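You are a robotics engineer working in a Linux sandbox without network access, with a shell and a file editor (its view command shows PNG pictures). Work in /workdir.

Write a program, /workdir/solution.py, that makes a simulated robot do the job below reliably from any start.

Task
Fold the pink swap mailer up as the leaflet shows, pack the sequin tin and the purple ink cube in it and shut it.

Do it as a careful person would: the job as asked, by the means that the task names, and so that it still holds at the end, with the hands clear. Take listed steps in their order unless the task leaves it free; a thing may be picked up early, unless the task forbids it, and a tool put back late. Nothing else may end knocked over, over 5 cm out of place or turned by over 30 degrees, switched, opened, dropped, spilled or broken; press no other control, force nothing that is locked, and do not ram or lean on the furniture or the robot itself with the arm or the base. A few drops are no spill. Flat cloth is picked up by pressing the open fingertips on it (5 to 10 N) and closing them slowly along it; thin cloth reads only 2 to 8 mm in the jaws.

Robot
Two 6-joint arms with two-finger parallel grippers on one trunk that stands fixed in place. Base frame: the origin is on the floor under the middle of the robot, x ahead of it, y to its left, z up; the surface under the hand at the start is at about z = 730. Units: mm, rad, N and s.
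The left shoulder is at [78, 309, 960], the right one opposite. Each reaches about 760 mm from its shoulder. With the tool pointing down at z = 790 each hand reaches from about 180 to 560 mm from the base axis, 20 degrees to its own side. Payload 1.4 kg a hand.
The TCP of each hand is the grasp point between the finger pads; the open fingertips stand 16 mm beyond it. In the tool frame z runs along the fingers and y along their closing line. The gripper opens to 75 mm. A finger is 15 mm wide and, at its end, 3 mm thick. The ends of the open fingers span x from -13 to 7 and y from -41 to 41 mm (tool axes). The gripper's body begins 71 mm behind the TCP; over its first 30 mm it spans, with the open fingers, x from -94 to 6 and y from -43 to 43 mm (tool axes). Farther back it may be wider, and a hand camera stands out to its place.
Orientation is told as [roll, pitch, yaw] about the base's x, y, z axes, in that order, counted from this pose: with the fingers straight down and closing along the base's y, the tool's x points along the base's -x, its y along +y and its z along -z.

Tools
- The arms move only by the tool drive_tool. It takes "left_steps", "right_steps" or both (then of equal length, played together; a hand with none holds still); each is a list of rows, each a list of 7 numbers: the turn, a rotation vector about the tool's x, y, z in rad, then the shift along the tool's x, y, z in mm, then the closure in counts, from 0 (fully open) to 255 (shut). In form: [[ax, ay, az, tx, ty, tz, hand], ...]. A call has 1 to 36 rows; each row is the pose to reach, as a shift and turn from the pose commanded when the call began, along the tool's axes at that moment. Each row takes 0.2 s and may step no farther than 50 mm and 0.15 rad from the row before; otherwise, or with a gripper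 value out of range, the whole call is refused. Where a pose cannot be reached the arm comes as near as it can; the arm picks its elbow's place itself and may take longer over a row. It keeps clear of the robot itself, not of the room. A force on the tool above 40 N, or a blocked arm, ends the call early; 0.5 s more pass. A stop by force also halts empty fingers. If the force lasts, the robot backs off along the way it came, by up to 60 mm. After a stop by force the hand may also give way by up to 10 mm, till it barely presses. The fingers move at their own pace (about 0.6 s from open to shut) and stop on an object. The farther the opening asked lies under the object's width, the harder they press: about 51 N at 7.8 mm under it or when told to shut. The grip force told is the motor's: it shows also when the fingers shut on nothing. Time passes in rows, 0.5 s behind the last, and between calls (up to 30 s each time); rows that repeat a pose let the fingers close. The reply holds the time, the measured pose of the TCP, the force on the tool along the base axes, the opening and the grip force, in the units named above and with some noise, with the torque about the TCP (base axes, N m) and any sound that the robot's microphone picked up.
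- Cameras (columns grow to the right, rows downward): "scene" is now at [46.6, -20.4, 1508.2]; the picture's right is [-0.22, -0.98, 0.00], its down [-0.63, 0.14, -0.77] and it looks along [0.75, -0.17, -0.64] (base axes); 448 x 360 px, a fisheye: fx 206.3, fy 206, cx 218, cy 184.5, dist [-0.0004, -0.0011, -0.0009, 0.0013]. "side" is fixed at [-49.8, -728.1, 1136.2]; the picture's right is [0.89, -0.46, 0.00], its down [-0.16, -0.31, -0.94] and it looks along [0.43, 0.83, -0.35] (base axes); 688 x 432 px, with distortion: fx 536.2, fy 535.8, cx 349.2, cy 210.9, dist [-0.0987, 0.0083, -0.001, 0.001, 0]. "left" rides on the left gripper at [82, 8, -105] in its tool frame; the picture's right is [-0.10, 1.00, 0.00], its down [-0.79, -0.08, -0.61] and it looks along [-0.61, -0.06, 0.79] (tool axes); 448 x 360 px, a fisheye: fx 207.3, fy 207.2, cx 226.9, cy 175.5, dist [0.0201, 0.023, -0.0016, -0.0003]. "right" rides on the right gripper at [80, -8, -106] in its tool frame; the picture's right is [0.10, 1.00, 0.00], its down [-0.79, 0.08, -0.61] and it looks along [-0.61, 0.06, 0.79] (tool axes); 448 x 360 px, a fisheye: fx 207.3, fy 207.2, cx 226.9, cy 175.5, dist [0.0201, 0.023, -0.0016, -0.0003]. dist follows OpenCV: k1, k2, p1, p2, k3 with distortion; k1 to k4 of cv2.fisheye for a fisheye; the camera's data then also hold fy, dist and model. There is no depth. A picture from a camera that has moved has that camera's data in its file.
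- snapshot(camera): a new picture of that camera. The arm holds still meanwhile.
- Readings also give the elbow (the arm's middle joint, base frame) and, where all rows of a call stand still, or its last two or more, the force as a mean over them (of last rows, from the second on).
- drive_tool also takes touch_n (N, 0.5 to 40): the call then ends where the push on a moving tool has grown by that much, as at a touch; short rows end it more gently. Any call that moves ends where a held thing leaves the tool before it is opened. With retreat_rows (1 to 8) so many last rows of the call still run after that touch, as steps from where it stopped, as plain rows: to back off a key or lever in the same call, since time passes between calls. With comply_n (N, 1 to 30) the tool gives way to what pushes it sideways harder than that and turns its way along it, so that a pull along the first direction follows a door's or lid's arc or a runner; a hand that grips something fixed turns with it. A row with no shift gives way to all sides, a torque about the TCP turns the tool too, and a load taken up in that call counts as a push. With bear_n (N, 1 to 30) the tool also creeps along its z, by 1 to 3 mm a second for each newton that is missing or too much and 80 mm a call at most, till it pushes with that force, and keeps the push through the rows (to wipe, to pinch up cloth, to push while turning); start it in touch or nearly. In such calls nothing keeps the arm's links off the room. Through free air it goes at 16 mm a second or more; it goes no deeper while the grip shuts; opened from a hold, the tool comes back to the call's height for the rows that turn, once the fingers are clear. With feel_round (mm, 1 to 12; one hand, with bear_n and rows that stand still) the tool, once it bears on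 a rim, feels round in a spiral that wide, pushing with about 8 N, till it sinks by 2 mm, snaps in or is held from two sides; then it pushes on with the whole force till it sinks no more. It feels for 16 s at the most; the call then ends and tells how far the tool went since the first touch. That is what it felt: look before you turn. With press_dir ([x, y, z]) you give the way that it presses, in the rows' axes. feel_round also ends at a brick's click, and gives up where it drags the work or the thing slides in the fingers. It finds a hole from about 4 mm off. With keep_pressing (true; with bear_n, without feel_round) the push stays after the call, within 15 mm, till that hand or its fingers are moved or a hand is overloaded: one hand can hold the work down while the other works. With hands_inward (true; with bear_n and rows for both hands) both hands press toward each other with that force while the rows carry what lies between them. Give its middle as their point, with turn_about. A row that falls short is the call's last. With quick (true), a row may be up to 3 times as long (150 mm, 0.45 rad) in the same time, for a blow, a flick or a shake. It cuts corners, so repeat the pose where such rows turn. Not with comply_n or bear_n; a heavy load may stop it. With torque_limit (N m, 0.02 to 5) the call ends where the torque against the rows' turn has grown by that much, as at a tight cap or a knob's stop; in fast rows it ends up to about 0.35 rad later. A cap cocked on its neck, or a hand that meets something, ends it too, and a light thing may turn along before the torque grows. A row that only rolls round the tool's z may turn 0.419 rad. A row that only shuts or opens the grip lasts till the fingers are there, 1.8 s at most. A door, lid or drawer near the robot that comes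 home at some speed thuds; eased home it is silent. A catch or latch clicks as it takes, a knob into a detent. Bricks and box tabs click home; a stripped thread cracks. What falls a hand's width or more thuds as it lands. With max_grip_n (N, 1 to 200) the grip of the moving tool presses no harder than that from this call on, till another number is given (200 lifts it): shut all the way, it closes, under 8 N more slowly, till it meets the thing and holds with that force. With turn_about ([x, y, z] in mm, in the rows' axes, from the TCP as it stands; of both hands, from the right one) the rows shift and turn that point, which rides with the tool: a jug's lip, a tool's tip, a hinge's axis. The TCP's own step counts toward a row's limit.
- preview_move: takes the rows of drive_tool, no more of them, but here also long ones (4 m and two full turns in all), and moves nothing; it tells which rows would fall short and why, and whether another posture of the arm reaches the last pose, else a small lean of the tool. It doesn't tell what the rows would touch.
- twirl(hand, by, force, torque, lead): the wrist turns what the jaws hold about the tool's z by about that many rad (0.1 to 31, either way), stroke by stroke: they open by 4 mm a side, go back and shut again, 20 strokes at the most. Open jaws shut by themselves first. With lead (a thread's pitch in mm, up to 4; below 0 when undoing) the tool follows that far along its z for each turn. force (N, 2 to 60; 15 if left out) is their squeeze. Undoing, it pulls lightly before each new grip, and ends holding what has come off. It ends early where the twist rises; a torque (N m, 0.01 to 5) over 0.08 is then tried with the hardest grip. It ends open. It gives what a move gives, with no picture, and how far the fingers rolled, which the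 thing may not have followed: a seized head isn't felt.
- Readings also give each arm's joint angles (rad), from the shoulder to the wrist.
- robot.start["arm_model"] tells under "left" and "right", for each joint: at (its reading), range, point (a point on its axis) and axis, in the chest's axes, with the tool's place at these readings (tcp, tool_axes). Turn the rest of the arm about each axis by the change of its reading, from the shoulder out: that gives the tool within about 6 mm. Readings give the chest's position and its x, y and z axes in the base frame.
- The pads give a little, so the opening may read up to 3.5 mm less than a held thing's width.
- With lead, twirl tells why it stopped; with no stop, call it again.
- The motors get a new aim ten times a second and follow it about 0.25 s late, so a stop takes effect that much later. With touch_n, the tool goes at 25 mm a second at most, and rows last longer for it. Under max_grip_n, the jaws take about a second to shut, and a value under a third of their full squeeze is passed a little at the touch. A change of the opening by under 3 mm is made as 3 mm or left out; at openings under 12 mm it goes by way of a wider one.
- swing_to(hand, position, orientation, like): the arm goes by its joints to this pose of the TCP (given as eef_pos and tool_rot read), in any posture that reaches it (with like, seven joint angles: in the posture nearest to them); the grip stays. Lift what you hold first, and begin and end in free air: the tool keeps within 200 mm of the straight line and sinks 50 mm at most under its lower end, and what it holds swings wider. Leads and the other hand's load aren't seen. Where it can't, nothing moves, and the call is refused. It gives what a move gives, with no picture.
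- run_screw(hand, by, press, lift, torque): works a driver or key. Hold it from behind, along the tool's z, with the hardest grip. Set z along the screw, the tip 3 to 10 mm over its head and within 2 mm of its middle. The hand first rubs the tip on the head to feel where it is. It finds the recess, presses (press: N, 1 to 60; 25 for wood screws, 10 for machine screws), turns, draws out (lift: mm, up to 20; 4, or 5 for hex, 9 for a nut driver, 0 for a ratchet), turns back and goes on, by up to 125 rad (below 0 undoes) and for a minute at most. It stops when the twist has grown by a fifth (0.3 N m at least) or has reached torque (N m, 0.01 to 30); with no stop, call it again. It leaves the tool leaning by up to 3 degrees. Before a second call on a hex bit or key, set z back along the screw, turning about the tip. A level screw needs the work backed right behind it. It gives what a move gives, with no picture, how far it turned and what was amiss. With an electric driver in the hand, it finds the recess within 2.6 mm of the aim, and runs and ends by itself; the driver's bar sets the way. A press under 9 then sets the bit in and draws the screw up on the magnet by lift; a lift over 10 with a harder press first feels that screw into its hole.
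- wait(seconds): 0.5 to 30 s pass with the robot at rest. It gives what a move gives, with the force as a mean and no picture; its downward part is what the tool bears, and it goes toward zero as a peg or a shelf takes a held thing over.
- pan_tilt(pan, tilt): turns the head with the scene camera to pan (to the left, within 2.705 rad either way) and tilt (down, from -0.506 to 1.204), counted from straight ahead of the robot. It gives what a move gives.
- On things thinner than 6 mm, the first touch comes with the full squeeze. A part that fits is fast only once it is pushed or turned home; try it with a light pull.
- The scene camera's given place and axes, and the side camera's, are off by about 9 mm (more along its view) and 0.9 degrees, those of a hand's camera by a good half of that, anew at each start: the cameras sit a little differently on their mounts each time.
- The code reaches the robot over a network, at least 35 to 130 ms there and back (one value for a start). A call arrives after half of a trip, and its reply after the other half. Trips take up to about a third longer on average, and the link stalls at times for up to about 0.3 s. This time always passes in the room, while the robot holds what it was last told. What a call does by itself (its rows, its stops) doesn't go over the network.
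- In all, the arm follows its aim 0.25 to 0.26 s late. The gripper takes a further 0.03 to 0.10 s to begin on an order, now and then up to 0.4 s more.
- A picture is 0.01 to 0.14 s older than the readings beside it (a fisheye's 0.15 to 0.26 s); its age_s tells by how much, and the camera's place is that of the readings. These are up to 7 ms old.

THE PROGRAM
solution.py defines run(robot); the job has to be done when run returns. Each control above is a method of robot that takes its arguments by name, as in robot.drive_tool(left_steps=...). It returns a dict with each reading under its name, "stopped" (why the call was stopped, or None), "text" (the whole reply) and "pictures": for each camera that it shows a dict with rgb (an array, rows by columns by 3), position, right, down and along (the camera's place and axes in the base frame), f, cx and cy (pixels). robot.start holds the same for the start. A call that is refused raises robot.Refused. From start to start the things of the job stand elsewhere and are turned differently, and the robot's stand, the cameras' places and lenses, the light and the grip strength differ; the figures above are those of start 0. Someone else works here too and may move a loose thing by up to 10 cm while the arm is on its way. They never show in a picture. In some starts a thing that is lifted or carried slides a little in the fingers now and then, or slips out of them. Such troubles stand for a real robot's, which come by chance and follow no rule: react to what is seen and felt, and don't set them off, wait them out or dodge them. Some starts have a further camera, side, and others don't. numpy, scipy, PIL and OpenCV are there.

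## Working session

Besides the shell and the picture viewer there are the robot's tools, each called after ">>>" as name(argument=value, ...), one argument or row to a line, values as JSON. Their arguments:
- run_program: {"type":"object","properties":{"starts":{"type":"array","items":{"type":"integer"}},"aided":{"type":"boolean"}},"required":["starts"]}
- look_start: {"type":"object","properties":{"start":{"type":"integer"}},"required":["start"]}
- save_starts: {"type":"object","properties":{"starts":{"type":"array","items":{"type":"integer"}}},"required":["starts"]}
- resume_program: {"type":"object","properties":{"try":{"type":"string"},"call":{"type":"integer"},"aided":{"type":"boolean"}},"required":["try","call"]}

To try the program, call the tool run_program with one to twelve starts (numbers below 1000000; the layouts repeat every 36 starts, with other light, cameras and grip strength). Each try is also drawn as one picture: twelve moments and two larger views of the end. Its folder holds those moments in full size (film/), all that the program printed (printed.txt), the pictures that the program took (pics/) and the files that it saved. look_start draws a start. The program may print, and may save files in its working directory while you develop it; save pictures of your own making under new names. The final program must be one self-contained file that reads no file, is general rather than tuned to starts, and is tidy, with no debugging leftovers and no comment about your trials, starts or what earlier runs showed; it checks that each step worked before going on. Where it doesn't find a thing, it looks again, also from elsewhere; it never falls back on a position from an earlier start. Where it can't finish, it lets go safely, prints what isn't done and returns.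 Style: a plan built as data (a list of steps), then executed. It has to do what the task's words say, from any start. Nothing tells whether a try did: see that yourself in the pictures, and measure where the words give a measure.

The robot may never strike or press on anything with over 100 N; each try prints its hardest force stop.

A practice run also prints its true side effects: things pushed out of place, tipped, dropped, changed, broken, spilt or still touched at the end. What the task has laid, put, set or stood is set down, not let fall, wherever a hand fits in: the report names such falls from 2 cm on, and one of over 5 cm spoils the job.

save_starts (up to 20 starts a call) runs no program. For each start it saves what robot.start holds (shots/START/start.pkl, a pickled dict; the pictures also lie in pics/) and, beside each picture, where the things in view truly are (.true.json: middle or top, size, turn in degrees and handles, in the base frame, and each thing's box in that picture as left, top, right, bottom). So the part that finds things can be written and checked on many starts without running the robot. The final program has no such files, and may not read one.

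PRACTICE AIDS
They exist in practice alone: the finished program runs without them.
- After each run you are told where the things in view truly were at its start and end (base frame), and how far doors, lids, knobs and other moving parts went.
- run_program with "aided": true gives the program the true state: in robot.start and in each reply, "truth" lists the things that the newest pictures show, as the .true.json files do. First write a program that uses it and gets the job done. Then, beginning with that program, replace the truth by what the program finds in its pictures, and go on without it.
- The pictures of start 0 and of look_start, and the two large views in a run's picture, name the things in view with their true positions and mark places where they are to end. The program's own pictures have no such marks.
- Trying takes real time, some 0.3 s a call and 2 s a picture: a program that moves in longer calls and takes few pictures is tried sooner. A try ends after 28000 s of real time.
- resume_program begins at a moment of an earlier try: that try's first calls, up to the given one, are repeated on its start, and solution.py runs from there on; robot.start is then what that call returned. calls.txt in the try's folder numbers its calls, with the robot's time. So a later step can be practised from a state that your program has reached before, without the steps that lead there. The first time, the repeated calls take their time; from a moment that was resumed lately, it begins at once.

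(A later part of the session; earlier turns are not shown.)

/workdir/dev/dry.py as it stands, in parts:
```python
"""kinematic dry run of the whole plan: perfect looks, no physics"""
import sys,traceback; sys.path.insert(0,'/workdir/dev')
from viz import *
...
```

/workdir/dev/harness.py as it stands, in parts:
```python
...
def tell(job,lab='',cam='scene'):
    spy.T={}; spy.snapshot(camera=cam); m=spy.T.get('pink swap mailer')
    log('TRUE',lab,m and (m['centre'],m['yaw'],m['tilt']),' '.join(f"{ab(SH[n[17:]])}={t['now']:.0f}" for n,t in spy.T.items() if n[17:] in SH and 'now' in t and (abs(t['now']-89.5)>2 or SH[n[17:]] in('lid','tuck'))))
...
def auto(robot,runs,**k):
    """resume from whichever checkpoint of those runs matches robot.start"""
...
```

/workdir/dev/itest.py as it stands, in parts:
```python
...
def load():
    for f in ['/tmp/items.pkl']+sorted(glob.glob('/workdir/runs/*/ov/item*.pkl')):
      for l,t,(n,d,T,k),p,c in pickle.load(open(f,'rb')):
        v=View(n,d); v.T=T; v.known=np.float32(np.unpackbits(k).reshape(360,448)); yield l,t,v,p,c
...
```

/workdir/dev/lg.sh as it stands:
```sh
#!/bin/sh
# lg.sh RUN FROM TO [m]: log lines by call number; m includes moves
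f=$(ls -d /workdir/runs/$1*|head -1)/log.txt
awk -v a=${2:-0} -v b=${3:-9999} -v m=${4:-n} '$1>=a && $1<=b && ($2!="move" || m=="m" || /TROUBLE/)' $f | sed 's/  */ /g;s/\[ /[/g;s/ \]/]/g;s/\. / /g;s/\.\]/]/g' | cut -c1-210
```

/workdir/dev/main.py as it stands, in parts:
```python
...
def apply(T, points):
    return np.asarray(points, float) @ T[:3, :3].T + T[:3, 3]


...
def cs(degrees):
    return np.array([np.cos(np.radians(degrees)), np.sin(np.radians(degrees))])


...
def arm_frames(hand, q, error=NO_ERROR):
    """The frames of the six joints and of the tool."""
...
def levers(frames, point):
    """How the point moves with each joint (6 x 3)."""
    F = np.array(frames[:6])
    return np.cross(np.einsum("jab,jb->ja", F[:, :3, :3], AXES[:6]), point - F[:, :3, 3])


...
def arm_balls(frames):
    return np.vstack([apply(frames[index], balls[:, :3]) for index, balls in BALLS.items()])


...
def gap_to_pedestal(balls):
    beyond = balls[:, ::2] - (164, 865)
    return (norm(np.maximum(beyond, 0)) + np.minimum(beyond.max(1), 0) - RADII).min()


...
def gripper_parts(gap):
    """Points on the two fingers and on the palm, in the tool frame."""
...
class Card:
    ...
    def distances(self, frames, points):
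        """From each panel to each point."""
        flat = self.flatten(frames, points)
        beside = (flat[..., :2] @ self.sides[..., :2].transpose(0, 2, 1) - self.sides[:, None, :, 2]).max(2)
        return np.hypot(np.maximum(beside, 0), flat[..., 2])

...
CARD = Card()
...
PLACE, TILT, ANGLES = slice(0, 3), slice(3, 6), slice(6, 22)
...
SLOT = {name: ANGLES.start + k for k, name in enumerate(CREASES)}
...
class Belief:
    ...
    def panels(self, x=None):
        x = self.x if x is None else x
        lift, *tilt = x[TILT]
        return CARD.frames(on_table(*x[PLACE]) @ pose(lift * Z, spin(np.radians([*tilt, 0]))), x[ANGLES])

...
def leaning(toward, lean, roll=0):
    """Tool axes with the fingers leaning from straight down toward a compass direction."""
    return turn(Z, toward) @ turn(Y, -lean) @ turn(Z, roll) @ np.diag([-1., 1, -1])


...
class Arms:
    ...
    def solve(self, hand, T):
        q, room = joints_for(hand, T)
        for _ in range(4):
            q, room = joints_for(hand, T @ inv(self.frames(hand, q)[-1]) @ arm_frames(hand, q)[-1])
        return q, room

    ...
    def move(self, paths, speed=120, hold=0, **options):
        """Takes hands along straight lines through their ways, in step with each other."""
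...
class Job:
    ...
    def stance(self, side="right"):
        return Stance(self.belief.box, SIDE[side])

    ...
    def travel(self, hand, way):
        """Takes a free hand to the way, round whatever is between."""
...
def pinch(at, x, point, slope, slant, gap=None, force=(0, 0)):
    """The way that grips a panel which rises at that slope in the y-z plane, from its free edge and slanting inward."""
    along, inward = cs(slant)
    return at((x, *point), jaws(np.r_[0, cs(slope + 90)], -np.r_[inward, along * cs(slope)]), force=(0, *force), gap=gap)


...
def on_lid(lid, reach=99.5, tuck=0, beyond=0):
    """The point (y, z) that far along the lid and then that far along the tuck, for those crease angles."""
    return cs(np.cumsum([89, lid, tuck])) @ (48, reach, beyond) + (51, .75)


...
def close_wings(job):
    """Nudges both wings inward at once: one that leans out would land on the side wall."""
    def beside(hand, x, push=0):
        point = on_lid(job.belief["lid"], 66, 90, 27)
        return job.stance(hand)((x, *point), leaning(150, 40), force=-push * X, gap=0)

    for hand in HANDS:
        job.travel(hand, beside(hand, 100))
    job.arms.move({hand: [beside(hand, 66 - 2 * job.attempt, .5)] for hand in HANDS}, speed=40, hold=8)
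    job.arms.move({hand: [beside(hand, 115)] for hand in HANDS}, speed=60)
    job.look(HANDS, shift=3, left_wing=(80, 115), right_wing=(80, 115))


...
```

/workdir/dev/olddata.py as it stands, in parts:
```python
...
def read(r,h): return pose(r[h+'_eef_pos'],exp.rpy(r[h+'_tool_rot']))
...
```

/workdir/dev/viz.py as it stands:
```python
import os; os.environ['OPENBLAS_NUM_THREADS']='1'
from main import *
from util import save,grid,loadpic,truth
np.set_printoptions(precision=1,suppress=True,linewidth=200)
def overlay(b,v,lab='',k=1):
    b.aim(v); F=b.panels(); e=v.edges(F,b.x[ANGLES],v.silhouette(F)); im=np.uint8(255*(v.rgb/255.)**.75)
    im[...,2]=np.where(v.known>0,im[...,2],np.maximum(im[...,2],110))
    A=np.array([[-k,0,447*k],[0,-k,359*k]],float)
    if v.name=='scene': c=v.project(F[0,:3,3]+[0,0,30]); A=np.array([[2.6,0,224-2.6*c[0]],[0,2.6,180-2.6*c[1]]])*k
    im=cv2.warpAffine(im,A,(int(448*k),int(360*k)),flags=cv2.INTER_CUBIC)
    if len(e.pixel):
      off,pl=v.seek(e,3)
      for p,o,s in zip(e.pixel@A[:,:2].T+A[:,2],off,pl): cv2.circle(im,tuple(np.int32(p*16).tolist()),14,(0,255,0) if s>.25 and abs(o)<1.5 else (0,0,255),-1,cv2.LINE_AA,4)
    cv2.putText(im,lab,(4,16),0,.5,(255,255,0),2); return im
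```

View /workdir/runs/080_start4/film.png

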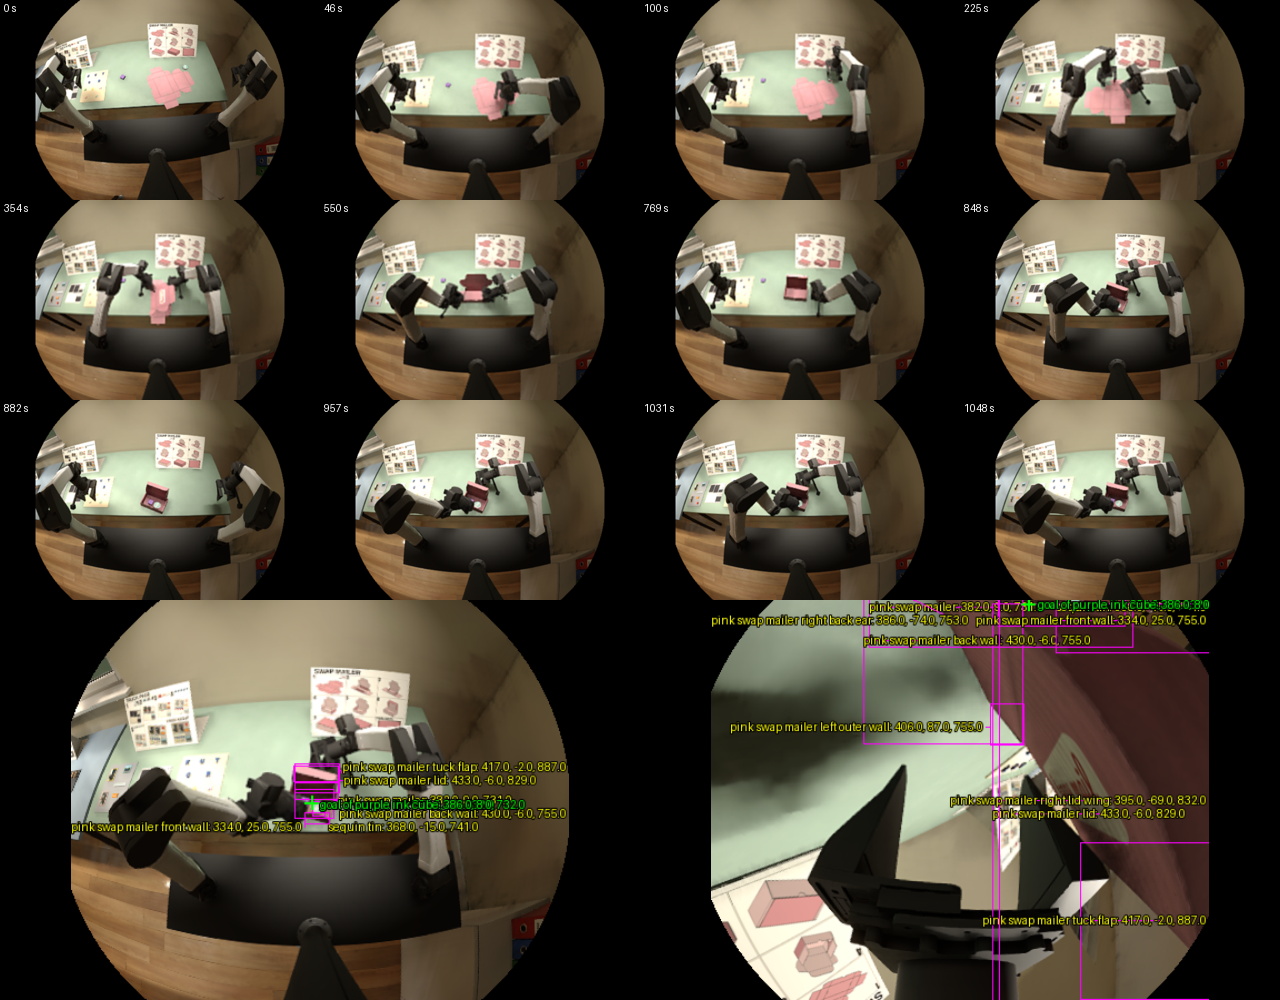

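```bash
cd /workdir; cat src/84_walls.py src/86_sides.py
```

```text
# ---------------------------------------------------------------- steps: the front and back walls
# The blank lies with its lid to the left. The left hand lifts it, the right hand holds it down.

def springiness(angle, length):
    """The torque, in N mm, with which a crease of that length resists at that angle."""
    return (20 + .75 * angle) * length / 157


def hold_down(job, y):
    job.press("right", job.stance()((0, y, 3), leaning(70, 38)), 20)


def pry_tuck(job):
    """Lifts the tuck's end with the side of a fingertip, so that it comes to rest a little off the table."""
    def pad(angle, reach=141, pinch=0, lift=0):
        force = lift * cs(angle + 90) - pinch * cs(angle)
        return job.stance()((0, *(reach * cs(angle) + (99.4, 0))), sideways(-2), TIP + 18.5 * Y, (0, *force), gap=37.5)

    job.travel("left", pad(8, 149))
    job.look(["left"], shift=2)
    job.arms.move({"left": [pad(0, 147), pad(0, 147, 0, -3), pad(0, 141, 4, -3)]}, speed=40)
    job.arms.move({"left": [pad(angle, 141, 4, .45) for angle in (0, 3, 10, 20, 30, 40, 48)]}, speed=100)
    job.arms.move({"left": [pad(48), pad(45, 165), pad(24, 175)]})
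    job.look(HANDS, lid=(0, 30))


def by_tuck(at, front, back, lid, tuck, pull=0, gap=None):
    """The way that holds the tuck while the creases are at these angles and the front wall lies flat."""
    *slopes, slope = np.cumsum([front, back, lid, tuck])
    point = cs(np.r_[slopes, slope]) @ (102, 48, 99.5, 10) + (-51, .75)
    return at((0, *point), sideways(slope - 90), force=(0, *pull * cs(slope + 8)), gap=gap)


def take_tuck(job):
    """Takes the tuck in the left hand: in the air if it stands high, else with one finger sliding in under it."""
    def height():
        return job.belief.point("tuck", (0, 240, 0))[2] - TABLE

    if "left" in job.holders:
        return
    job.look()
    if height() < 14:
        hold_down(job, 62)
        for _ in range(6):
            pry_tuck(job)
            if height() > 8:
                break
    if height() > 35:
        back, lid = job.belief["back"], job.belief["lid"]
        held = by_tuck(job.stance(), 0, back, lid, max(job.belief["tuck"], 35 - back - lid), gap=50)
        ways = [drawn_back(held, 65), held]
    else:
        ways = [job.stance()((0, y, z), sideways(-55), TIP + 25 * Y, (0, -push / 3, -push), 50)
                for y, z, push in ((268, 15, 0), (256, 3, 1.5), (232, 3, 1.5), (220, 3, 0))]
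    job.travel("left", ways[0])
    job.arms.move({"left": ways[1:]}, speed=50)
    if norm(job.arms.lag("left")) > 12:
        raise Trouble("the finger has not got under the tuck")
    job.belief.expect(lid=max(job.belief["lid"], 10), tuck=15)
    job.clamp("left")


def crease_front(job):
    """Tilts the whole blank up by its tuck while the front wall is held down."""
    take_tuck(job)
    at = job.stance()
    hold_down(job, -70)
    job.arms.move({"left": [by_tuck(at, *shape) for shape in
                            ((5, 12, 12, 10), (30, 8, 5, 0, 2), (45, 8, 5, 0, 3), (58, 8, 3, 0, 4))]})
    job.arms.wait(8)
    job.arms.move({"left": [by_tuck(at, 45, 10, 8, 0), by_tuck(at, 33, 15, 8, 0)]})
    job.let_go("right", 60)
    job.arms.move({"left": [by_tuck(at, 12, 15, 12, 8), by_tuck(at, 0, 5, 15, 15)]})
    job.belief.expect(back=3, lid=20, tuck=12)
    job.look(["right", "scene"], front=(0, 45))


def crease_back(job):
    take_tuck(job)
    at = job.stance()
    hold_down(job, 10)
    job.arms.move({"left": [by_tuck(at, 0, *shape) for shape in
                            ((30, 12, 0, 2), (55, 12, 0, 3), (72, 12, -5, 4), (88, 12, -12, 4))]})
    job.arms.move({"left": [by_tuck(at, 0, 70, 10, -5), by_tuck(at, 0, 42, 12, 0)]})
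    job.let_go("left", 60)
    job.let_go("right")
    job.belief.expect(lid=16, tuck=0)
    job.look(back=(10, 60))


def raise_back(job):
    """Bends the back wall far past upright and keeps it there, so that it springs back to upright."""
    at = job.stance()

    def behind(angle, reach=38, push=None):
        push = springiness(angle, 157) / reach if push is None else push
        point = reach * cs(angle) - 3 * cs(angle + 90) + (51, 1)
        return at((58, *point), sideways(-np.interp(angle, (60, 130), (58, 35))), force=(0, *push * cs(angle + 90)))

    start = job.belief["back"]
    job.press("right", at((64, -40, 3), sideways(52)), 12)
    job.travel("left", at((58, 215, 22), sideways(-58), gap=0))
    job.arms.move({"left": [behind(start - 9, 55, 0)] + [behind(angle) for angle in np.linspace(start + 10, 140, 7)]})
    job.arms.move({"left": [behind(152, push=6), behind(160 + 4 * job.attempt, push=13 + 2 * job.attempt)]})
    job.arms.wait(20)
    job.arms.move({"left": [behind(145), behind(120, push=1), behind(85, push=0), behind(65, 70, 0)]}, speed=30)
    job.let_go("left")
    job.let_go("right")
    job.belief.expect(lid=2)
    job.look(back=(65, 120), left_back_ear=(-50, 5), right_back_ear=(-50, 5))


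def pinch(at, x, point, slope, slant, gap=None, force=(0, 0)):
    """The way that grips a panel which rises at that slope in the y-z plane, from its free edge and slanting inward."""
    along, inward = cs(slant)
    return at((x, *point), jaws(np.r_[0, cs(slope + 90)], -np.r_[inward, along * cs(slope)]), force=(0, *force), gap=gap)


def turn_mailer(job):
    """Takes the mailer by its front wall and turns that toward the robot."""
    def wall(angle, frame=job.belief.box):
        return Stance(frame)((68, *(24 * cs(180 - angle) + (-51, 1))), sideways(90 - angle))

    goal = job.station + (-10, 0, 20)
    scoop = [job.stance()((68, y, z), sideways(55), TIP - 25 * Y, gap=50) for y, z in ((-125, 15), (-110, 3), (-60, 3))]
    job.retire(["left"])
    job.travel("right", scoop[0])
    job.arms.move({"right": scoop[1:] + [wall(35)._replace(gap=16)]}, speed=50)
    job.clamp("right")
    turning = [wall(72 + 18 * t, blend(job.belief.box, on_table(*goal), t)) for t in np.sin(np.linspace(0, np.pi / 2, 24)) ** 2]
    job.arms.move({"right": [wall(55)] + turning}, speed=60)
    job.arms.wait(4)
    job.arms.move({"right": [wall(angle, on_table(*goal)) for angle in (70, 52)]})
    job.let_go("right", 55)
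    job.belief.x[PLACE] = goal
    job.look(shift=12, front=(25, 70), back=(75, 105))


# ---------------------------------------------------------------- steps: the ears and side walls
# From here on the front wall faces the robot. Each hand works on its own side while the other holds on.

def hold_front(job, hand):
    """Takes the front wall, stands it upright and brings the mailer to its station."""
    if job.holders == {hand}:
        return
    job.release()
    job.look()
    locked = "front" in job.belief.settled
    x, depth, slant = (45, 30, 48) if locked else (60, 24, 35)

    def wall(angle, reach, frame=None, **more):
        at = Stance(job.belief.box if frame is None else frame, SIDE[hand])
        return pinch(at, x, reach * cs(180 - angle) + (-51, 1), 180 - angle, slant, **more)

    job.travel(hand, wall(max(job.belief["front"], 55), 75, gap=40))
    job.look([hand], shift=2)
    angle = max(job.belief["front"], 55)
    job.travel(hand, wall(angle, 65, gap=40))
    job.arms.move({hand: [wall(angle, depth)]})
    job.clamp(hand)
    job.arms.move({hand: [wall(max(angle, 75), depth), wall(89 if locked else 91, depth, on_table(*job.station), force=(0, -1))]},
                  speed=50)
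    job.belief.x[PLACE], job.belief.x[SLOT["front"]] = job.station, 88
    job.look(HANDS)


def fold_ear(job, hand, wall):
    hold_front(job, other(hand))
    ear, at, aft = f"{hand}_{wall}_ear", job.stance(hand), 1 if wall == "back" else -1
    up, inward = (np.r_[0, cs(job.belief[wall] + more) * (aft, 1)] for more in (0, 90))

    def behind(angle, off=3, push=1):
        along, ahead = (cs(angle + more) @ [X, inward] for more in (0, 90))
        axes = leaning(130 + .42 * max(angle, 0), 35)
        if wall == "back":
            axes = leaning(np.interp(angle, (45, 90, 120, 150), (177, 172, 158, 130)), np.interp(angle, (90, 150), (50, 35)), -105)
        return at((78.5, 51 * aft, 1) + 17 * up + 36 * along - off * ahead, axes,
                  force=push * ahead * springiness(max(angle, 0), 45) / 36, gap=0)

    start = job.belief[ear]
    job.travel(hand, behind(start - 5, 18, 0))
    job.arms.move({hand: [behind(angle) for angle in np.linspace(start, 145, 7)]}, speed=70, hold=12)
    job.arms.move({hand: [behind(angle, 6, 0) for angle in (120, 90, 60, 30)]})
    job.belief.expect(**{ear: 82})
    job.travel(hand, at((150, -20, 55), leaning(170, 40)))
    job.look(HANDS, **{ear: (40, 120)})


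def straighten_back(job, hand):
    """The side wall locks only if the back wall stands upright."""
    def behind(y, push=0):
        return job.stance(hand)((74, y, 28), leaning(180, 52, -105), force=-push * Y, gap=0)

    for push in (1.5, 3):
        if job.belief["back"] < 85:
            job.travel(hand, behind(80))
            job.arms.move({hand: [behind(58), behind(52, push)]}, speed=40, hold=15)
            job.arms.move({hand: [behind(60), behind(80)]}, speed=40)
            job.look(HANDS)


def roll_side(job, hand):
    """Raises the side wall, rolls it over the ears and presses its tab home."""
    holder, arms = other(hand), job.arms
    hold_front(job, holder)
    straighten_back(job, hand)
    outer, top, inner = (f"{hand}_{part}" for part in ("outer", "top", "inner"))

    def finger(x, z, lean, gap, which=0, force=(0, 0), y=0, slant=28):
        """which is 1 for the inner fingertip at (x, z), -1 for the outer one and 0 for their middle."""
        (c, s), (along, aft) = cs(lean), cs(slant)
        return job.stance(hand)((x, y, z), jaws(np.array([-c, 0, s]), (-s * along, aft, -c * along)),
                                np.array([5, which * gap / 2, 16]), (force[0], 0, force[1]), gap)

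    if job.belief[outer] < 20:
        held = arms.aim(holder)
        job.travel(hand, finger(215, 25, 50, 0, y=-12, slant=10))
        arms.move({holder: [shifted(held, 30 * Z)._replace(force=0 * Z)]}, speed=60)
        arms.move({hand: [finger(x, 5, 50, 0, y=-12, slant=10) for x in (200, 166)]})
        arms.move({holder: [held], hand: [finger(165, 22, 50, 0, y=-12, slant=15)]}, speed=60)
    else:
        job.travel(hand, finger(160, 40, 50, 0, y=-12, slant=20))
    job.belief.expect(**{outer: 88, top: 10, inner: 6})
    arms.move({hand: [finger(*row, y=-12) for row in ((150, 50, 50, 0, 0, (-.3, .3)), (125, 72, 50, 0, 0, (-.5, .2)),
                                                      (100, 82, 50, 20, 1, (-.8, 0)), (75, 80, 50, 30, 1, (-.8, -.5)))]}, speed=70)
    job.look([hand], shift=3)
    clicks = arms.clicks
    job.belief.expect(**{top: 90, inner: 60})
    arms.move({hand: [finger(62, 72, 30, 30, 1, (-1.5, -.7)), finger(54, 58, 0, 33, 1, (-1.5, -1.5)),
                      finger(54, 48, 0, 33, 1, (-.5, -2.5))]}, speed=40, hold=10)
    arms.move({hand: [finger(83, 33, 0, 30, -1, (0, -2.5)), finger(82, 22, 0, 26, -1, (0, -1.5)),
                      finger(82, 7, 0, 26, -1, (0, -1))]}, speed=30, hold=20)
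    job.holders.add(hand)
    arms.move({hand: [finger(82, 7, 0, 15, -1), finger(78.5, 7, 0, 3)]}, speed=30, hold=3)
    arms.grip(hand, 3, 6)
    arms.move({hand: [finger(78.5, 5, 0, 3, 0, (0, -14))]}, hold=5)
    job.let_go(hand, 70)
    if arms.clicks > clicks:
        job.belief.settled.update(dict.fromkeys([outer, top, inner, hand + "_front_ear", hand + "_back_ear", "front", "back"], 89))
        job.look(HANDS)
    else:
        job.look(**{outer: (30, 90), top: (20, 90), inner: (20, 90)})
```

```bash
cd /workdir && cat src/30_card.py; sed -n 1,200p src/20_arm.py | grep -n "def \|^[A-Z]" ; cat dev/ed.py; sh dev/lg.sh 079_start4 435 452 m; sh dev/lg.sh 079_start6 400 999 m | grep -A16 "STEP 25"
```

```text
# ---------------------------------------------------------------- the mailer

Panel = namedtuple("Panel", "name parent hinge outline")


def cut_panels():
    """The panels as they lie in the flat blank, each after the one that it hangs on."""
    def mirrored(points):
        return [(-x, y) for x, y in points[::-1]]

    middle = [("base", None, (0, 0), [(80.8, -51), (80.8, 51)]),
              ("front", "base", (0, -51), [(4.5, -89), (10.3, -95), (11, -98.7), (78.5, -98.7), (78.5, -51)]),
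              ("back", "base", (0, 51), [(78.5, 51), (78.5, 99)]),
              ("lid", "back", (0, 99), [(72.3, 99), (72.3, 198.5)]),
              ("tuck", "lid", (0, 198.5), [(67.8, 198.5), (67.8, 218), (65.2, 227.9), (58, 236.5), (46, 240.4)])]
    panels = [Panel(name, parent, hinge, half + mirrored(half)) for name, parent, hinge, half in middle]
    ear = [(78.5, 53), (121, 53), (124.4, 57), (124.4, 82), (100, 96), (78.5, 97.5)]
    wing = [(72.3, 101), (85.3, 106), (93, 113.1), (99.6, 121.7), (105.3, 130.8), (111.6, 143), (111.6, 180),
            (72.3, 193.5)]
    inner = [(133.7, -48.7), (179, -45.8), (179, -11), (181.5, -8), (181.5, 8), (179, 11), (179, 45.8), (133.7, 48.7)]
    for side, sign in SIDE.items():
        for name, parent, hinge, outline in (
                ("front_ear", "front", 78.5, [(x, -y) for x, y in ear[::-1]]),
                ("back_ear", "back", 78.5, ear),
                ("wing", "lid", 72.3, wing),
                ("outer", "base", 80.8, [(80.8, -52.3), (128.8, -52.3), (128.8, 52.3), (80.8, 52.3)]),
                ("top", side + "_outer", 128.8, [(128.8, -49), (133.7, -49), (133.7, 49), (128.8, 49)]),
                ("inner", side + "_top", 133.7, inner)):
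            panels.append(Panel(f"{side}_{name}", parent, (sign * hinge, 0), outline if sign > 0 else mirrored(outline)))
    return panels


class Card:
    """The shape of the mailer: where its panels, faces and edges are for given crease angles."""

    def __init__(self):
        panels = cut_panels()
        self.names = [panel.name for panel in panels]
        self.parents = [0] + [self.names.index(panel.parent) for panel in panels[1:]]
        self.hinges = np.array([(*panel.hinge, 0) for panel in panels], float)
        self.axes = np.cross(unit(self.hinges), Z)
        self.moves_with = np.eye(len(panels))
        self.labels = np.full((1000, 1000), -1, np.int16)
        self.sides = np.tile([0, 0, 1e3], (len(panels), 12, 1))
        self.rims, marks = [], []
        for k, panel in enumerate(panels):
            self.moves_with[k] = np.maximum(self.moves_with[k], self.moves_with[self.parents[k]])
            outline = np.array(panel.outline, float)
            cv2.fillPoly(self.labels, [np.int32(np.round(2 * outline + 500))], k)
            hull = cv2.convexHull(np.float32(outline))[:, 0]
            outward = unit(np.roll(hull, -1, 0) - hull)[:, ::-1] * (1, -1)
            self.sides[k, :len(hull)] = np.c_[outward, (outward * hull).sum(1)]
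            rim = []
            for a, b in zip(outline, np.roll(outline, -1, 0)):
                rim += [(*p, 0) for p in np.linspace(a, b, int(norm(b - a) / 15) + 2)[:-1]]
                count = int(norm(b - a) / 6)
                marks += [(k, *(a + (b - a) * (i + .5) / count), 0, *unit(b - a), 0) for i in range(count)]
            self.rims.append(np.array(rim))
        marks = np.array(marks)
        owner, parents = marks[:, 0].astype(int), np.array(self.parents)
        beside = self.label_at(marks[:, 1:4] + 1.5 * np.cross(marks[:, 4:], Z))
        keep = (beside <= 0) | (parents[beside] != owner)
        self.owner, self.marks, self.along = owner[keep], marks[keep, 1:4], marks[keep, 4:]
        self.on_crease = (beside == parents[owner])[keep]

    def label_at(self, flat):
        cell = np.clip(np.nan_to_num(2 * flat[..., :2] + 500.5), 0, 999).astype(int)
        return self.labels[cell[..., 1], cell[..., 0]]

    def frames(self, box, angles):
        """For each panel, the motion from the flat blank to the base frame."""
        frames = [box @ pose(.75 * Z)]
        for parent, hinge, axis, angle in zip(self.parents[1:], self.hinges[1:], self.axes[1:], angles):
            R = turn(axis, angle)
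            frames.append(frames[parent] @ pose(hinge - R @ hinge, R))
        return np.array(frames)

    @staticmethod
    def flatten(frames, points):
        return (points - frames[:, None, :3, 3]) @ frames[:, :3, :3]

    def distances(self, frames, points):
        """From each panel to each point."""
        flat = self.flatten(frames, points)
        beside = (flat[..., :2] @ self.sides[..., :2].transpose(0, 2, 1) - self.sides[:, None, :, 2]).max(2)
        return np.hypot(np.maximum(beside, 0), flat[..., 2])

    def hides(self, frames, points, eye):
        flat, eye = self.flatten(frames, points), self.flatten(frames, eye[None])
        share = flat[..., 2] / (flat[..., 2] - eye[..., 2] + 1e-9)
        hit = self.label_at(flat + share[..., None] * (eye - flat)) == np.arange(len(frames))[:, None]
        return (hit & (share > 0) & (share < 1) & (abs(flat[..., 2]) > .9)).any(0)


CARD = Card()
CREASES = CARD.names[1:]
MIDDLE, SWEEP = 40 * Y, 205  # the circle that holds the flat blank


3:SHOULDER = {"left": np.array([60., 300, 960]), "right": np.array([60., -300, 960])}
4:LINKS = np.array([(0, 0, 0), (20, 0, 0), (0, 0, 264), (-60, 0, 245), (0, 0, 74), (0, 0, 0), (44, 0, 166.)])
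5:AXES = np.array([Z, Y, Y, Y, X, Z, 0 * Z])
6:LIMITS = np.array([(-2.5, 2.5), (-1.536, 2.059), (.035, 3.054), (-1.536, 1.536), (-1.536, 1.536), (-2.059, 2.059)])
7:MID_POSTURE = np.array([0, .7, 1.4, .7, 0, 0, 0])
8:STIFFNESS = np.array([80, 80, 80, 10, 10, 10]) * 1000.  # of the joints, N mm per rad
9:SWAY = np.array([500, 450, 350, 250, 200, 100])  # about how far each joint moves the hand, mm per rad
10:NO_ERROR = np.zeros((7, 8))  # for each joint and the tool: a turn, a shift, a gain and a sag
11:TIP = np.array([1.25, 0, 16])  # middle of the fingers' end, in the tool frame
14:BALLS = {index: np.array(balls, float) for index, balls in {
22:RADII = np.concatenate([balls[:, 3] for balls in BALLS.values()])
23:BEHIND_PALM = slice(7, None)
26:def arm_frames(hand, q, error=NO_ERROR):
38:def joints_for(hand, T):
57:def levers(frames, point):
63:def error_jacobian(frames, q):
74:def error_spread():
81:def arm_balls(frames):
85:def gap_between(a, b, fingers=True):
91:def gap_to_pedestal(balls):
97:def gripper_parts(gap):
def sub(p,a,b):
    import glob
    p=glob.glob(f'/workdir/src/{p}*')[0] if p[0].isdigit() else p
    s=open(p).read(); assert s.count(a)==1,(p,a,s.count(a)); open(p,'w').write(s.replace(a,b))
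def cut(p,a,b,new):
    "replace from a up to (not including) b"
    import glob
    p=glob.glob(f'/workdir/src/{p}*')[0] if p[0].isdigit() else p
    s=open(p).read(); i=s.index(a); j=s.index(b,i+1) if b else len(s); open(p,'w').write(s[:i]+new+s[j:])
435 look check:1673 lrs [0.92] [442 2 -97] d [-6 -3.1 -1] L=-11 T=70 LW=93 RW=89/86 
435 STEP 25 shut the lid
438 look make_room:1556 lrs [0.93] [442 2 -97] d [-5.8 -3.1 -1] L=-10 T=70 LW=93 RW=89/86 
441 move close_wings:1591 l lag [0.8 0.9 -1.2] F [-0.5 -0.4 -0.3] g 0.0 r lag [1.9 -0.3 -1.9] F [0.8 -0.9 -1] g 0.0
442 move close_wings:1592 l lag [-0.2 -2.5 2.7] F [0.1 0.9 0.4] g 0.0 r lag [0.7 2.7 2.9] F [-1.7 2.3 -0.6] g 0.0
445 look close_wings:1593 lr [1.0] [443 3 -96] d [-5.8 -3.3 -0.5] L=-13 T=70/69 LW=100/97 RW=97/96 
448 move shut:1619 l lag [1.9 11.9 10.7] F [-0.8 -2 0.3] g 0.0 r lag [3.4 -20.3 -14.3] F [-0.9 3.9 2.2] g 74.9
449 move shut:1622 r lag [0.1 -0.8 -2.3] F [0.9 -1.2 -0.2] g 74.9
449 PRINT shut the lid: the lid is caught
450 move let_go:999 l lag [-0.6 -0.6 2.6] F [0.7 0.6 -1.5] g 0.0
451 move let_go:999 r lag [1.7 -1.3 1.7] F [0.6 2.9 -0.5] g 74.9
463 STEP 25 shut the lid
466 look make_room:1556 lrs [0.93] [441 -0 -97] d [-3.9 -9.2 -0.9] L=-14 T=75 LW=96 RW=97/94 
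469 move close_wings:1591 l lag [-0 1.3 -2.3] F [0.5 -0.5 1.7] g 0.0 r lag [1.2 0.5 -2.3] F [1.1 -1.1 0.1] g 0.0
470 move close_wings:1592 l lag [0.3 0.2 2.7] F [-0.8 -0.7 0.2] g 0.0 r lag [0.8 -0.3 0.4] F [-0.6 0.6 -1.7] g 0.0
473 look close_wings:1593 lr [0.99] [443 -0 -97] d [-1.8 -9.5 -0.8] L=-17/-18 T=75/73 LW=98/96 RW=99/99 
476 move shut:1619 l lag [-0.4 2.9 1.3] F [-1.2 -2 -0.6] g 0.0 r lag [1.2 -3.4 -2.7] F [-1 3.1 1.1] g 75.0
478 move shut:1625 r lag [-0.6 2 1.2] F [0.6 -0.5 1] g 75.0 l lag [0.9 0.4 1.9] F [-0.7 -0.3 0.2] g 0.0
479 move shut:1626 l lag [-0.1 1.6 2.2] F [2.2 -0 -2.3] g 0.0
482 look shut:1627 lr [0.83] [418 6 -91] d [-0.1 -8.4 -0.1] L=35/35 T=72/73 LW=94/95 RW=99/99 
483 move shut:1631 l lag [0.7 1.3 -1] F [-2.9 -0.8 0.5] g 0.0 r lag [-1.4 -1.9 -1.7] F [0 -0.7 0.7] g 75.0
484 move shut:1632 l lag [0.3 0 -0.2] F [-0.8 -3.8 2.1] g 0.0 r lag [-1 1.5 1.6] F [0.9 0.9 0.9] g 75.0
485 move shut:1635 l lag [3 3.6 6.2] F [0 -1.5 0.3] g 0.0 r lag [1.3 2.6 -1.6] F [-0.4 3.5 1.5] g 75.0
488 move shut:1638 l lag [-1.9 -0.4 0.5] F [0.9 1.5 -1] g 0.0 r lag [-1.4 1.9 2.7] F [-0.9 1.2 1.2] g 75.0
489 move shut:1639 r lag [-0.1 2.8 0.5] F [0.2 0.5 3.7] g 75.0
491 move shut:1641 r lag [1.3 -0.7 -2.6] F [0.1 -1.8 0.7] g 75.0
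492 move let_go:999 r lag [0.9 0.8 0.7] F [-0.3 1.2 0.4] g 75.0
496 look shut:1644 lrs [0.95] [417 5 -92] d [-2 -10.2 -0.1] L=91/91 T=85/89 LW=94/95 RW=98/99 
```

```bash
cd /workdir && sed -n 95,106p src/20_arm.py; cat > /tmp/g1.py <<'EOF'
import sys; sys.path.insert(0,'/workdir/dev')
import pickle, harness
from main import *
job,k,n=pickle.load(open('/workdir/runs/079_start4/ck_435.pkl','rb'))
b=job.belief; b.x[PLACE]=445,0,-96
def pan(lid):
    b.x[SLOT['lid']]=lid; b.x[SLOT['left_wing']]=b.x[SLOT['right_wing']]=95; return b.panels()
def dense(way,gap):
    P=[]
    for part in gripper_parts(gap):
        part=np.array(part); 
        for i in range(len(part)):
            for j in range(i): P.append(np.linspace(part[i],part[j],5))
    return apply(way.T,np.vstack(P))
for x,depth,slant in [(45,30,48),(55,30,48),(55,34,58),(55,36,65),(45,34,65),(45,36,72)]:
    w=pinch(job.stance('left'),x,depth*cs(91)+(-51,1),91,slant)
    D=dense(w,2)
    q,room=job.arms.solve('left',w.T)
    idx=[CARD.names.index(n) for n in('lid','tuck','left_wing')]
    print(x,depth,slant,round(room,2),'side',CARD.distances(pan(0),D)[CARD.names.index('left_top')].min().round(),[ (l,int(CARD.distances(pan(l),D)[idx].min())) for l in (0,15,25,30,35,40,45,50,55)])
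EOF
python3 /tmp/g1.py
```

```text
@lru_cache(None)
def gripper_parts(gap):
    """Points on the two fingers and on the palm, in the tool frame."""
    finger = np.array([(x, min(gap / 2 + y, max(43, gap / 2 + 12)), 16 - back)
                       for back in (0, 6, 12, 20, 28, 38, 48, 58, 68, 78)
                       for x in np.linspace(-4 - .95 * back, 6.5, 2 + back // 12)
                       for y in (0, np.interp(back, (0, 28, 68, 87), (2.4, 7.5, 24, 28)))])
    palm = np.array([(x, y, z) for x in np.linspace(-94, 8, 8) for y in np.linspace(-46, 46, 8) for z in (-66, -88)])
    return finger, finger * (1, -1, 1), np.vstack([palm, [(-20, -36, -140), (-20, 36, -140)]])


45 30 48 0.76 side 3.0 [(0, 18), (15, 0), (25, 0), (30, 0), (35, 0), (40, 0), (45, 0), (50, 0), (55, 0)]
55 30 48 0.75 side 0.0 [(0, 18), (15, 0), (25, 0), (30, 0), (35, 0), (40, 0), (45, 0), (50, 0), (55, 0)]
55 34 58 0.57 side 0.0 [(0, 25), (15, 14), (25, 11), (30, 9), (35, 7), (40, 4), (45, 2), (50, 0), (55, 0)]
55 36 65 0.44 side 0.0 [(0, 34), (15, 24), (25, 15), (30, 12), (35, 8), (40, 6), (45, 5), (50, 4), (55, 3)]
45 34 65 0.45 side 0.0 [(0, 25), (15, 16), (25, 11), (30, 8), (35, 6), (40, 3), (45, 2), (50, 0), (55, 0)]
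45 36 72 0.33 side 0.0 [(0, 34), (15, 25), (25, 15), (30, 11), (35, 8), (40, 5), (45, 3), (50, 1), (55, 2)]
```

```bash
cd /workdir && cat > solution.py <<'EOF'
import sys; sys.path.insert(0,'/workdir/dev')
import harness
from main import *
def extra(job):
    belief, arms = job.belief, job.arms
    close_wings(job)
    def behind(lid, force=(0, 0), off=0, height=35):
        roll = np.interp(lid, (-32, 0, 15, 42, 65, 93), (116, 92, 77, 60, 40, 10))
        return job.stance()((20, 53 + off, height), leaning(180, 52, -roll), np.array([6.5, -37.5, 16]), (0, *force), 75)
    def in_front(x, point, force=(0, 0)):
        return job.stance()((x, *point), leaning(38, 52, -70), force=(0, *force), gap=0)
    job.travel("left", in_front(-22, (-68, 38)))
    job.travel("right", behind(belief["lid"] - 15, off=22))
    for lid in (-10,0,8,16,24,32,45,60):
        f=min(.6 + lid / 30, 1.4)
        arms.move({"left": [in_front(-22, (-55, 38), (.5*f, 0))], "right": [behind(lid, f * cs(181 + lid), 2)]}, speed=30)
        harness.tell(job,lid)
def run(robot): harness.auto(robot,'079',first=99,extra=extra)
EOF
for s in 4 5 20 27; do sh dev/lg.sh 079_start$s/ 400 999 | grep "look close_wings" | cut -c1-150; done
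```

```text
awk: fatal: cannot open file `/workdir/runs/079_start4/calls.txt/log.txt' for reading: Not a directory
awk: fatal: cannot open file `/workdir/runs/079_start5/calls.txt/log.txt' for reading: Not a directory
awk: fatal: cannot open file `/workdir/runs/079_start20/calls.txt/log.txt' for reading: Not a directory
awk: fatal: cannot open file `/workdir/runs/079_start27/calls.txt/log.txt' for reading: Not a directory
```

>>> resume_program(
  try="079_start4",
  call=435,
  aided=true,
)

```text
start 4: the program ran to its end; ended at 852 s after 25 calls; force stops 0; side effects: swap box back is still touched; swap box front is still touched; picture: runs/081_start4/film.png
truly, at the start (base frame, mm): pink swap mailer middle [432.0, -82.0, 731.0], turned -164.0 degrees; sequin tin middle [594.0, -280.0, 739.0], turned 173.0 degrees; pink swap mailer inside top [433.0, -86.0, 732.0], turned -164.0 degrees; purple ink cube middle [531.0, 227.0, 739.0], turned 149.0 degrees; pink pennant middle [382.0, 535.0, 738.0], turned -90.0 degrees; teal pennant middle [382.0, 435.0, 738.0], turned -90.0 degrees; yellow pennant middle [452.0, 485.0, 738.0], turned -90.0 degrees; purple pennant middle [452.0, 410.0, 738.0], turned -90.0 degrees; beige release board middle [487.0, 482.0, 732.0], turned -90.0 degrees; letter c sticker middle [522.0, 535.0, 738.0], turned -90.0 degrees; letter r sticker middle [522.0, 435.0, 738.0], turned -90.0 degrees; letter u sticker middle [592.0, 485.0, 738.0], turned -90.0 degrees; letter t sticker middle [592.0, 410.0, 738.0], turned -90.0 degrees; layout page middle [482.0, 750.0, 731.0], turned -90.0 degrees; pink swap mailer right lid wing middle [387.0, -251.0, 731.0], turned to 0.0 degrees (shut 90.0, open 0.0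); pink swap mailer tuck flap middle [492.0, -293.0, 731.0], turned to -0.0 degrees (shut 90.0, open 0.0)
truly, at the end (base frame, mm): pink swap mailer middle [451.0, 4.0, 758.0], turned -102.0 degrees; sequin tin middle [419.0, -17.0, 753.0], turned 149.0 degrees; pink swap mailer inside top [454.0, 3.0, 761.0], turned -102.0 degrees; purple ink cube middle [424.0, 36.0, 749.0], turned 168.0 degrees; pink swap mailer back wall middle [480.0, -2.0, 806.0], turned to 91.6 degrees (shut 90.0, open 0.0); pink swap mailer front wall middle [397.0, 15.0, 751.0], turned to 91.6 degrees (shut 90.0, open 0.0); pink swap mailer left wall top middle [443.0, 86.0, 799.0], turned to 88.2 degrees (shut 90.0, open 0.0); pink swap mailer left inner wall middle [454.0, 81.0, 779.0], turned to 90.9 degrees (shut 90.0, open 0.0); pink swap mailer left outer wall middle [456.0, 86.0, 779.0], turned to 89.4 degrees (shut 90.0, open 0.0); pink swap mailer lid middle [444.0, 5.0, 869.0], turned to -6.1 degrees (shut 90.0, open 0.0); pink swap mailer right inner wall middle [422.0, -68.0, 779.0], turned to 91.3 degrees (shut 90.0, open 0.0); pink swap mailer right outer wall middle [422.0, -73.0, 779.0], turned to 89.4 degrees (shut 90.0, open 0.0); pink swap mailer right wall top middle [410.0, -68.0, 799.0], turned to 87.8 degrees (shut 90.0, open 0.0); pink swap mailer right lid wing middle [414.0, -60.0, 863.0], turned to 96.4 degrees (shut 90.0, open 0.0); pink swap mailer left lid wing middle [443.0, 78.0, 863.0], turned to 96.7 degrees (shut 90.0, open 0.0); pink swap mailer right front ear middle [400.0, -66.0, 761.0], turned to 89.5 degrees (shut 90.0, open 0.0)
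truly, parts that move: pink swap mailer right lid wing turns from 90 (shut) to 0 (open) degrees: 0 at the start, 0 to 113.5 on the way, 96.4 at the end; pink swap mailer tuck flap turns from 90 (shut) to 0 (open) degrees: -0 at the start, -0 to 68.9 on the way, 68.9 at the end; pink swap mailer right wall top turns from 90 (shut) to 0 (open) degrees: 87.8 at the start, 87.8 to 87.8 on the way, 87.8 at the end; pink swap mailer left wall top turns from 90 (shut) to 0 (open) degrees: 88.2 at the start, 88.2 to 88.2 on the way, 88.2 at the end; pink swap mailer left lid wing turns from 90 (shut) to 0 (open) degrees: 91.5 at the start, 91.5 to 112.8 on the way, 96.7 at the end; pink swap mailer left outer wall turns from 90 (shut) to 0 (open) degrees: 89.4 at the start, 89.4 to 89.4 on the way, 89.4 at the end; pink swap mailer left inner wall turns from 90 (shut) to 0 (open) degrees: 90.9 at the start, 90.9 to 90.9 on the way, 90.9 at the end; pink swap mailer lid turns from 90 (shut) to 0 (open) degrees: -10.9 at the start, -14.5 to 1.4 on the way, -6.1 at the end
resume 079_start4 ck_435.pkl 0.93
```

```bash
cd /workdir && sh dev/lg.sh 081_start4 445 999 m
```

```text
445 move extra:16 l lag [0.2 0.2 0.3] F [0.3 -0.1 0.5] g 0.0 r lag [-1.1 -0.3 2.5] F [-0.2 2 -0.3] g 74.5
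446 TRUE -10 ([451.0, 6.0, 731.0], -98.0, 0) L=-9 RW=96 T=69 LW=97
447 move extra:16 l lag [0.4 0 0.3] F [0.5 -0.2 1.1] g 0.0 r lag [-0.7 1.9 2.5] F [0.6 -0.7 0.3] g 74.5
448 TRUE 0 ([450.0, 6.0, 731.0], -98.0, 0) L=-5 RW=96 LW=97 T=69
449 move extra:16 l lag [0.5 0.6 1.1] F [-0.7 -1.5 0] g 0.0 r lag [-0.1 0.7 1.6] F [1 -1.6 0.7] g 74.5
450 TRUE 8 ([451.0, 5.0, 733.0], -99.0, 3) L=1 B=92 RW=96 LW=97 T=69
451 move extra:16 l lag [1.3 1.3 2.6] F [-0.9 -1.7 0.3] g 0.0 r lag [-0.7 1.2 1.8] F [0.1 3.5 1.1] g 74.5
452 TRUE 16 ([455.0, 4.0, 745.0], -101.0, 16) B=92 L=-0 RW=96 LW=97
453 move extra:16 l lag [2.2 4.5 5.8] F [-0.6 -0.8 0] g 0.0 r lag [-1.6 2 1.3] F [-1.4 4.4 0] g 74.5
454 TRUE 24 ([454.0, 4.0, 754.0], -101.0, 27) B=92 L=-6 RW=96 LW=97
455 move extra:16 l lag [2.4 5.1 6.3] F [-0.6 -0.9 -0.7] g 0.0 r lag [-1.5 -1.6 -0.7] F [0.5 0.5 0.8] g 74.5
456 TRUE 32 ([453.0, 4.0, 755.0], -102.0, 29) B=92 L=-6 RW=96
457 move extra:16 l lag [2.8 5.9 7.1] F [-0.3 -2.3 0.7] g 0.0 r lag [-0 -10.7 -5.8] F [1.3 2.4 2.7] g 74.5
458 TRUE 45 ([452.0, 4.0, 757.0], -102.0, 31) B=92 F=92 L=-6 RW=96 LW=97
459 move extra:16 l lag [3 6.6 7.9] F [-0.7 -2.1 0.3] g 0.0 r lag [5.2 -23.1 -17] F [0.5 3.7 3.7] g 74.5
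460 TRUE 60 ([451.0, 4.0, 758.0], -102.0, 32) B=92 F=92 L=-6 RW=96 LW=97
460 END sim 852 real 35 cpu 4 pics 10
```

```bash
cd /workdir; cat > /tmp/g2.py <<'EOF'
exec(open('/tmp/g1.py').read().split('for x,depth')[0])
at=job.stance()
print('tuck grip reach')
for hand in HANDS:
  for slant in (35,50,65,80,90):
    print(hand,slant,[(l,t,round(job.arms.solve(hand,pinch(job.stance(hand),45,on_lid(l,99.5,t,20),89+l+t,slant).T)[1],2)) for l,t in ((-13,70),(15,65),(30,60),(45,55),(55,60))])
print('stop clearance')
idx=[CARD.names.index(n) for n in('lid','tuck','left_wing')]
for x,o in [(-22,(38,52,-70)),(22,(38,52,-70)),(22,(38,60,-70)),(22,(50,60,-80)),(22,(50,65,-90)),(22,(60,60,-90)),(22,(45,58,-90)),(22,(38,58,-100)),(22,(55,55,-100))]:
    w=at((x,-54,36),leaning(*o)); D=dense(w,0); q,room=job.arms.solve('left',w.T)
    fr=arm_frames('left',q); J=levers(fr,apply(fr[-1],TIP)); C=b.box[:3,:3].T@J.T@(J/STIFFNESS[:,None])@b.box[:3,:3]
    print(x,o,round(room,2),int(gap_to_pedestal(arm_balls(fr))),'zmin',int(D[:,2].min()-TABLE),[ (l,int(CARD.distances(pan(l),D)[idx].min())) for l in (30,40,45,50,55,60)],'Cy',C[1].round(1))
EOF
python3 /tmp/g2.py | sed 's/np.float64//g'
```

```text
tuck grip reach
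left 35 [(-13, 70, (0.71)), (15, 65, (0.07)), (30, 60, (-0.38)), (45, 55, (-0.76)), (55, 60, (-1.02))]
left 50 [(-13, 70, (0.67)), (15, 65, (0.04)), (30, 60, (-0.39)), (45, 55, (-0.74)), (55, 60, (-0.99))]
left 65 [(-13, 70, (0.57)), (15, 65, (0.07)), (30, 60, (-0.3)), (45, 55, (-0.63)), (55, 60, (-0.89))]
left 80 [(-13, 70, (0.24)), (15, 65, (0.13)), (30, 60, (-0.17)), (45, 55, (-0.45)), (55, 60, (-0.69))]
left 90 [(-13, 70, (0.05)), (15, 65, (0.03)), (30, 60, (-0.1)), (45, 55, (-0.24)), (55, 60, (-0.33))]
right 35 [(-13, 70, (0.78)), (15, 65, (0.05)), (30, 60, (-0.38)), (45, 55, (-0.73)), (55, 60, (-1.0))]
right 50 [(-13, 70, (0.71)), (15, 65, (-0.08)), (30, 60, (-0.47)), (45, 55, (-0.79)), (55, 60, (-1.01))]
right 65 [(-13, 70, (0.54)), (15, 65, (-0.14)), (30, 60, (-0.47)), (45, 55, (-0.76)), (55, 60, (-0.95))]
right 80 [(-13, 70, (0.34)), (15, 65, (-0.15)), (30, 60, (-0.39)), (45, 55, (-0.62)), (55, 60, (-0.78))]
right 90 [(-13, 70, (0.07)), (15, 65, (-0.17)), (30, 60, (-0.32)), (45, 55, (-0.47)), (55, 60, (-0.57))]
stop clearance
-22 (38, 52, -70) 0.56 70 zmin 32 [(30, 27), (40, 16), (45, 17), (50, 9), (55, 2), (60, 0)] Cy [-0.2  5.7  5. ]
22 (38, 52, -70) 0.67 68 zmin 32 [(30, 21), (40, 12), (45, 12), (50, 5), (55, 0), (60, 0)] Cy [-0.3  5.5  4.8]
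22 (38, 60, -70) 0.44 42 zmin 32 [(30, 30), (40, 15), (45, 15), (50, 12), (55, 5), (60, 0)] Cy [-0.9  4.9  4.4]
22 (50, 60, -80) 0.42 21 zmin 33 [(30, 43), (40, 29), (45, 28), (50, 19), (55, 11), (60, 4)] Cy [-0.7  3.9  4. ]
22 (50, 65, -90) 0.19 1 zmin 28 [(30, 53), (40, 39), (45, 34), (50, 24), (55, 16), (60, 7)] Cy [-1.1  3.3  3.5]
22 (60, 60, -90) 0.46 9 zmin 33 [(30, 52), (40, 40), (45, 33), (50, 23), (55, 15), (60, 7)] Cy [-0.5  3.1  3.5]
22 (45, 58, -90) 0.44 27 zmin 33 [(30, 41), (40, 29), (45, 25), (50, 16), (55, 9), (60, 2)] Cy [-0.8  4.2  4.1]
22 (38, 58, -100) 0.17 31 zmin 27 [(30, 42), (40, 31), (45, 24), (50, 15), (55, 7), (60, 0)] Cy [-1.1  4.6  4.1]
22 (55, 55, -100) 0.43 23 zmin 32 [(30, 47), (40, 36), (45, 28), (50, 19), (55, 11), (60, 3)] Cy [-0.5  3.6  3.9]
```

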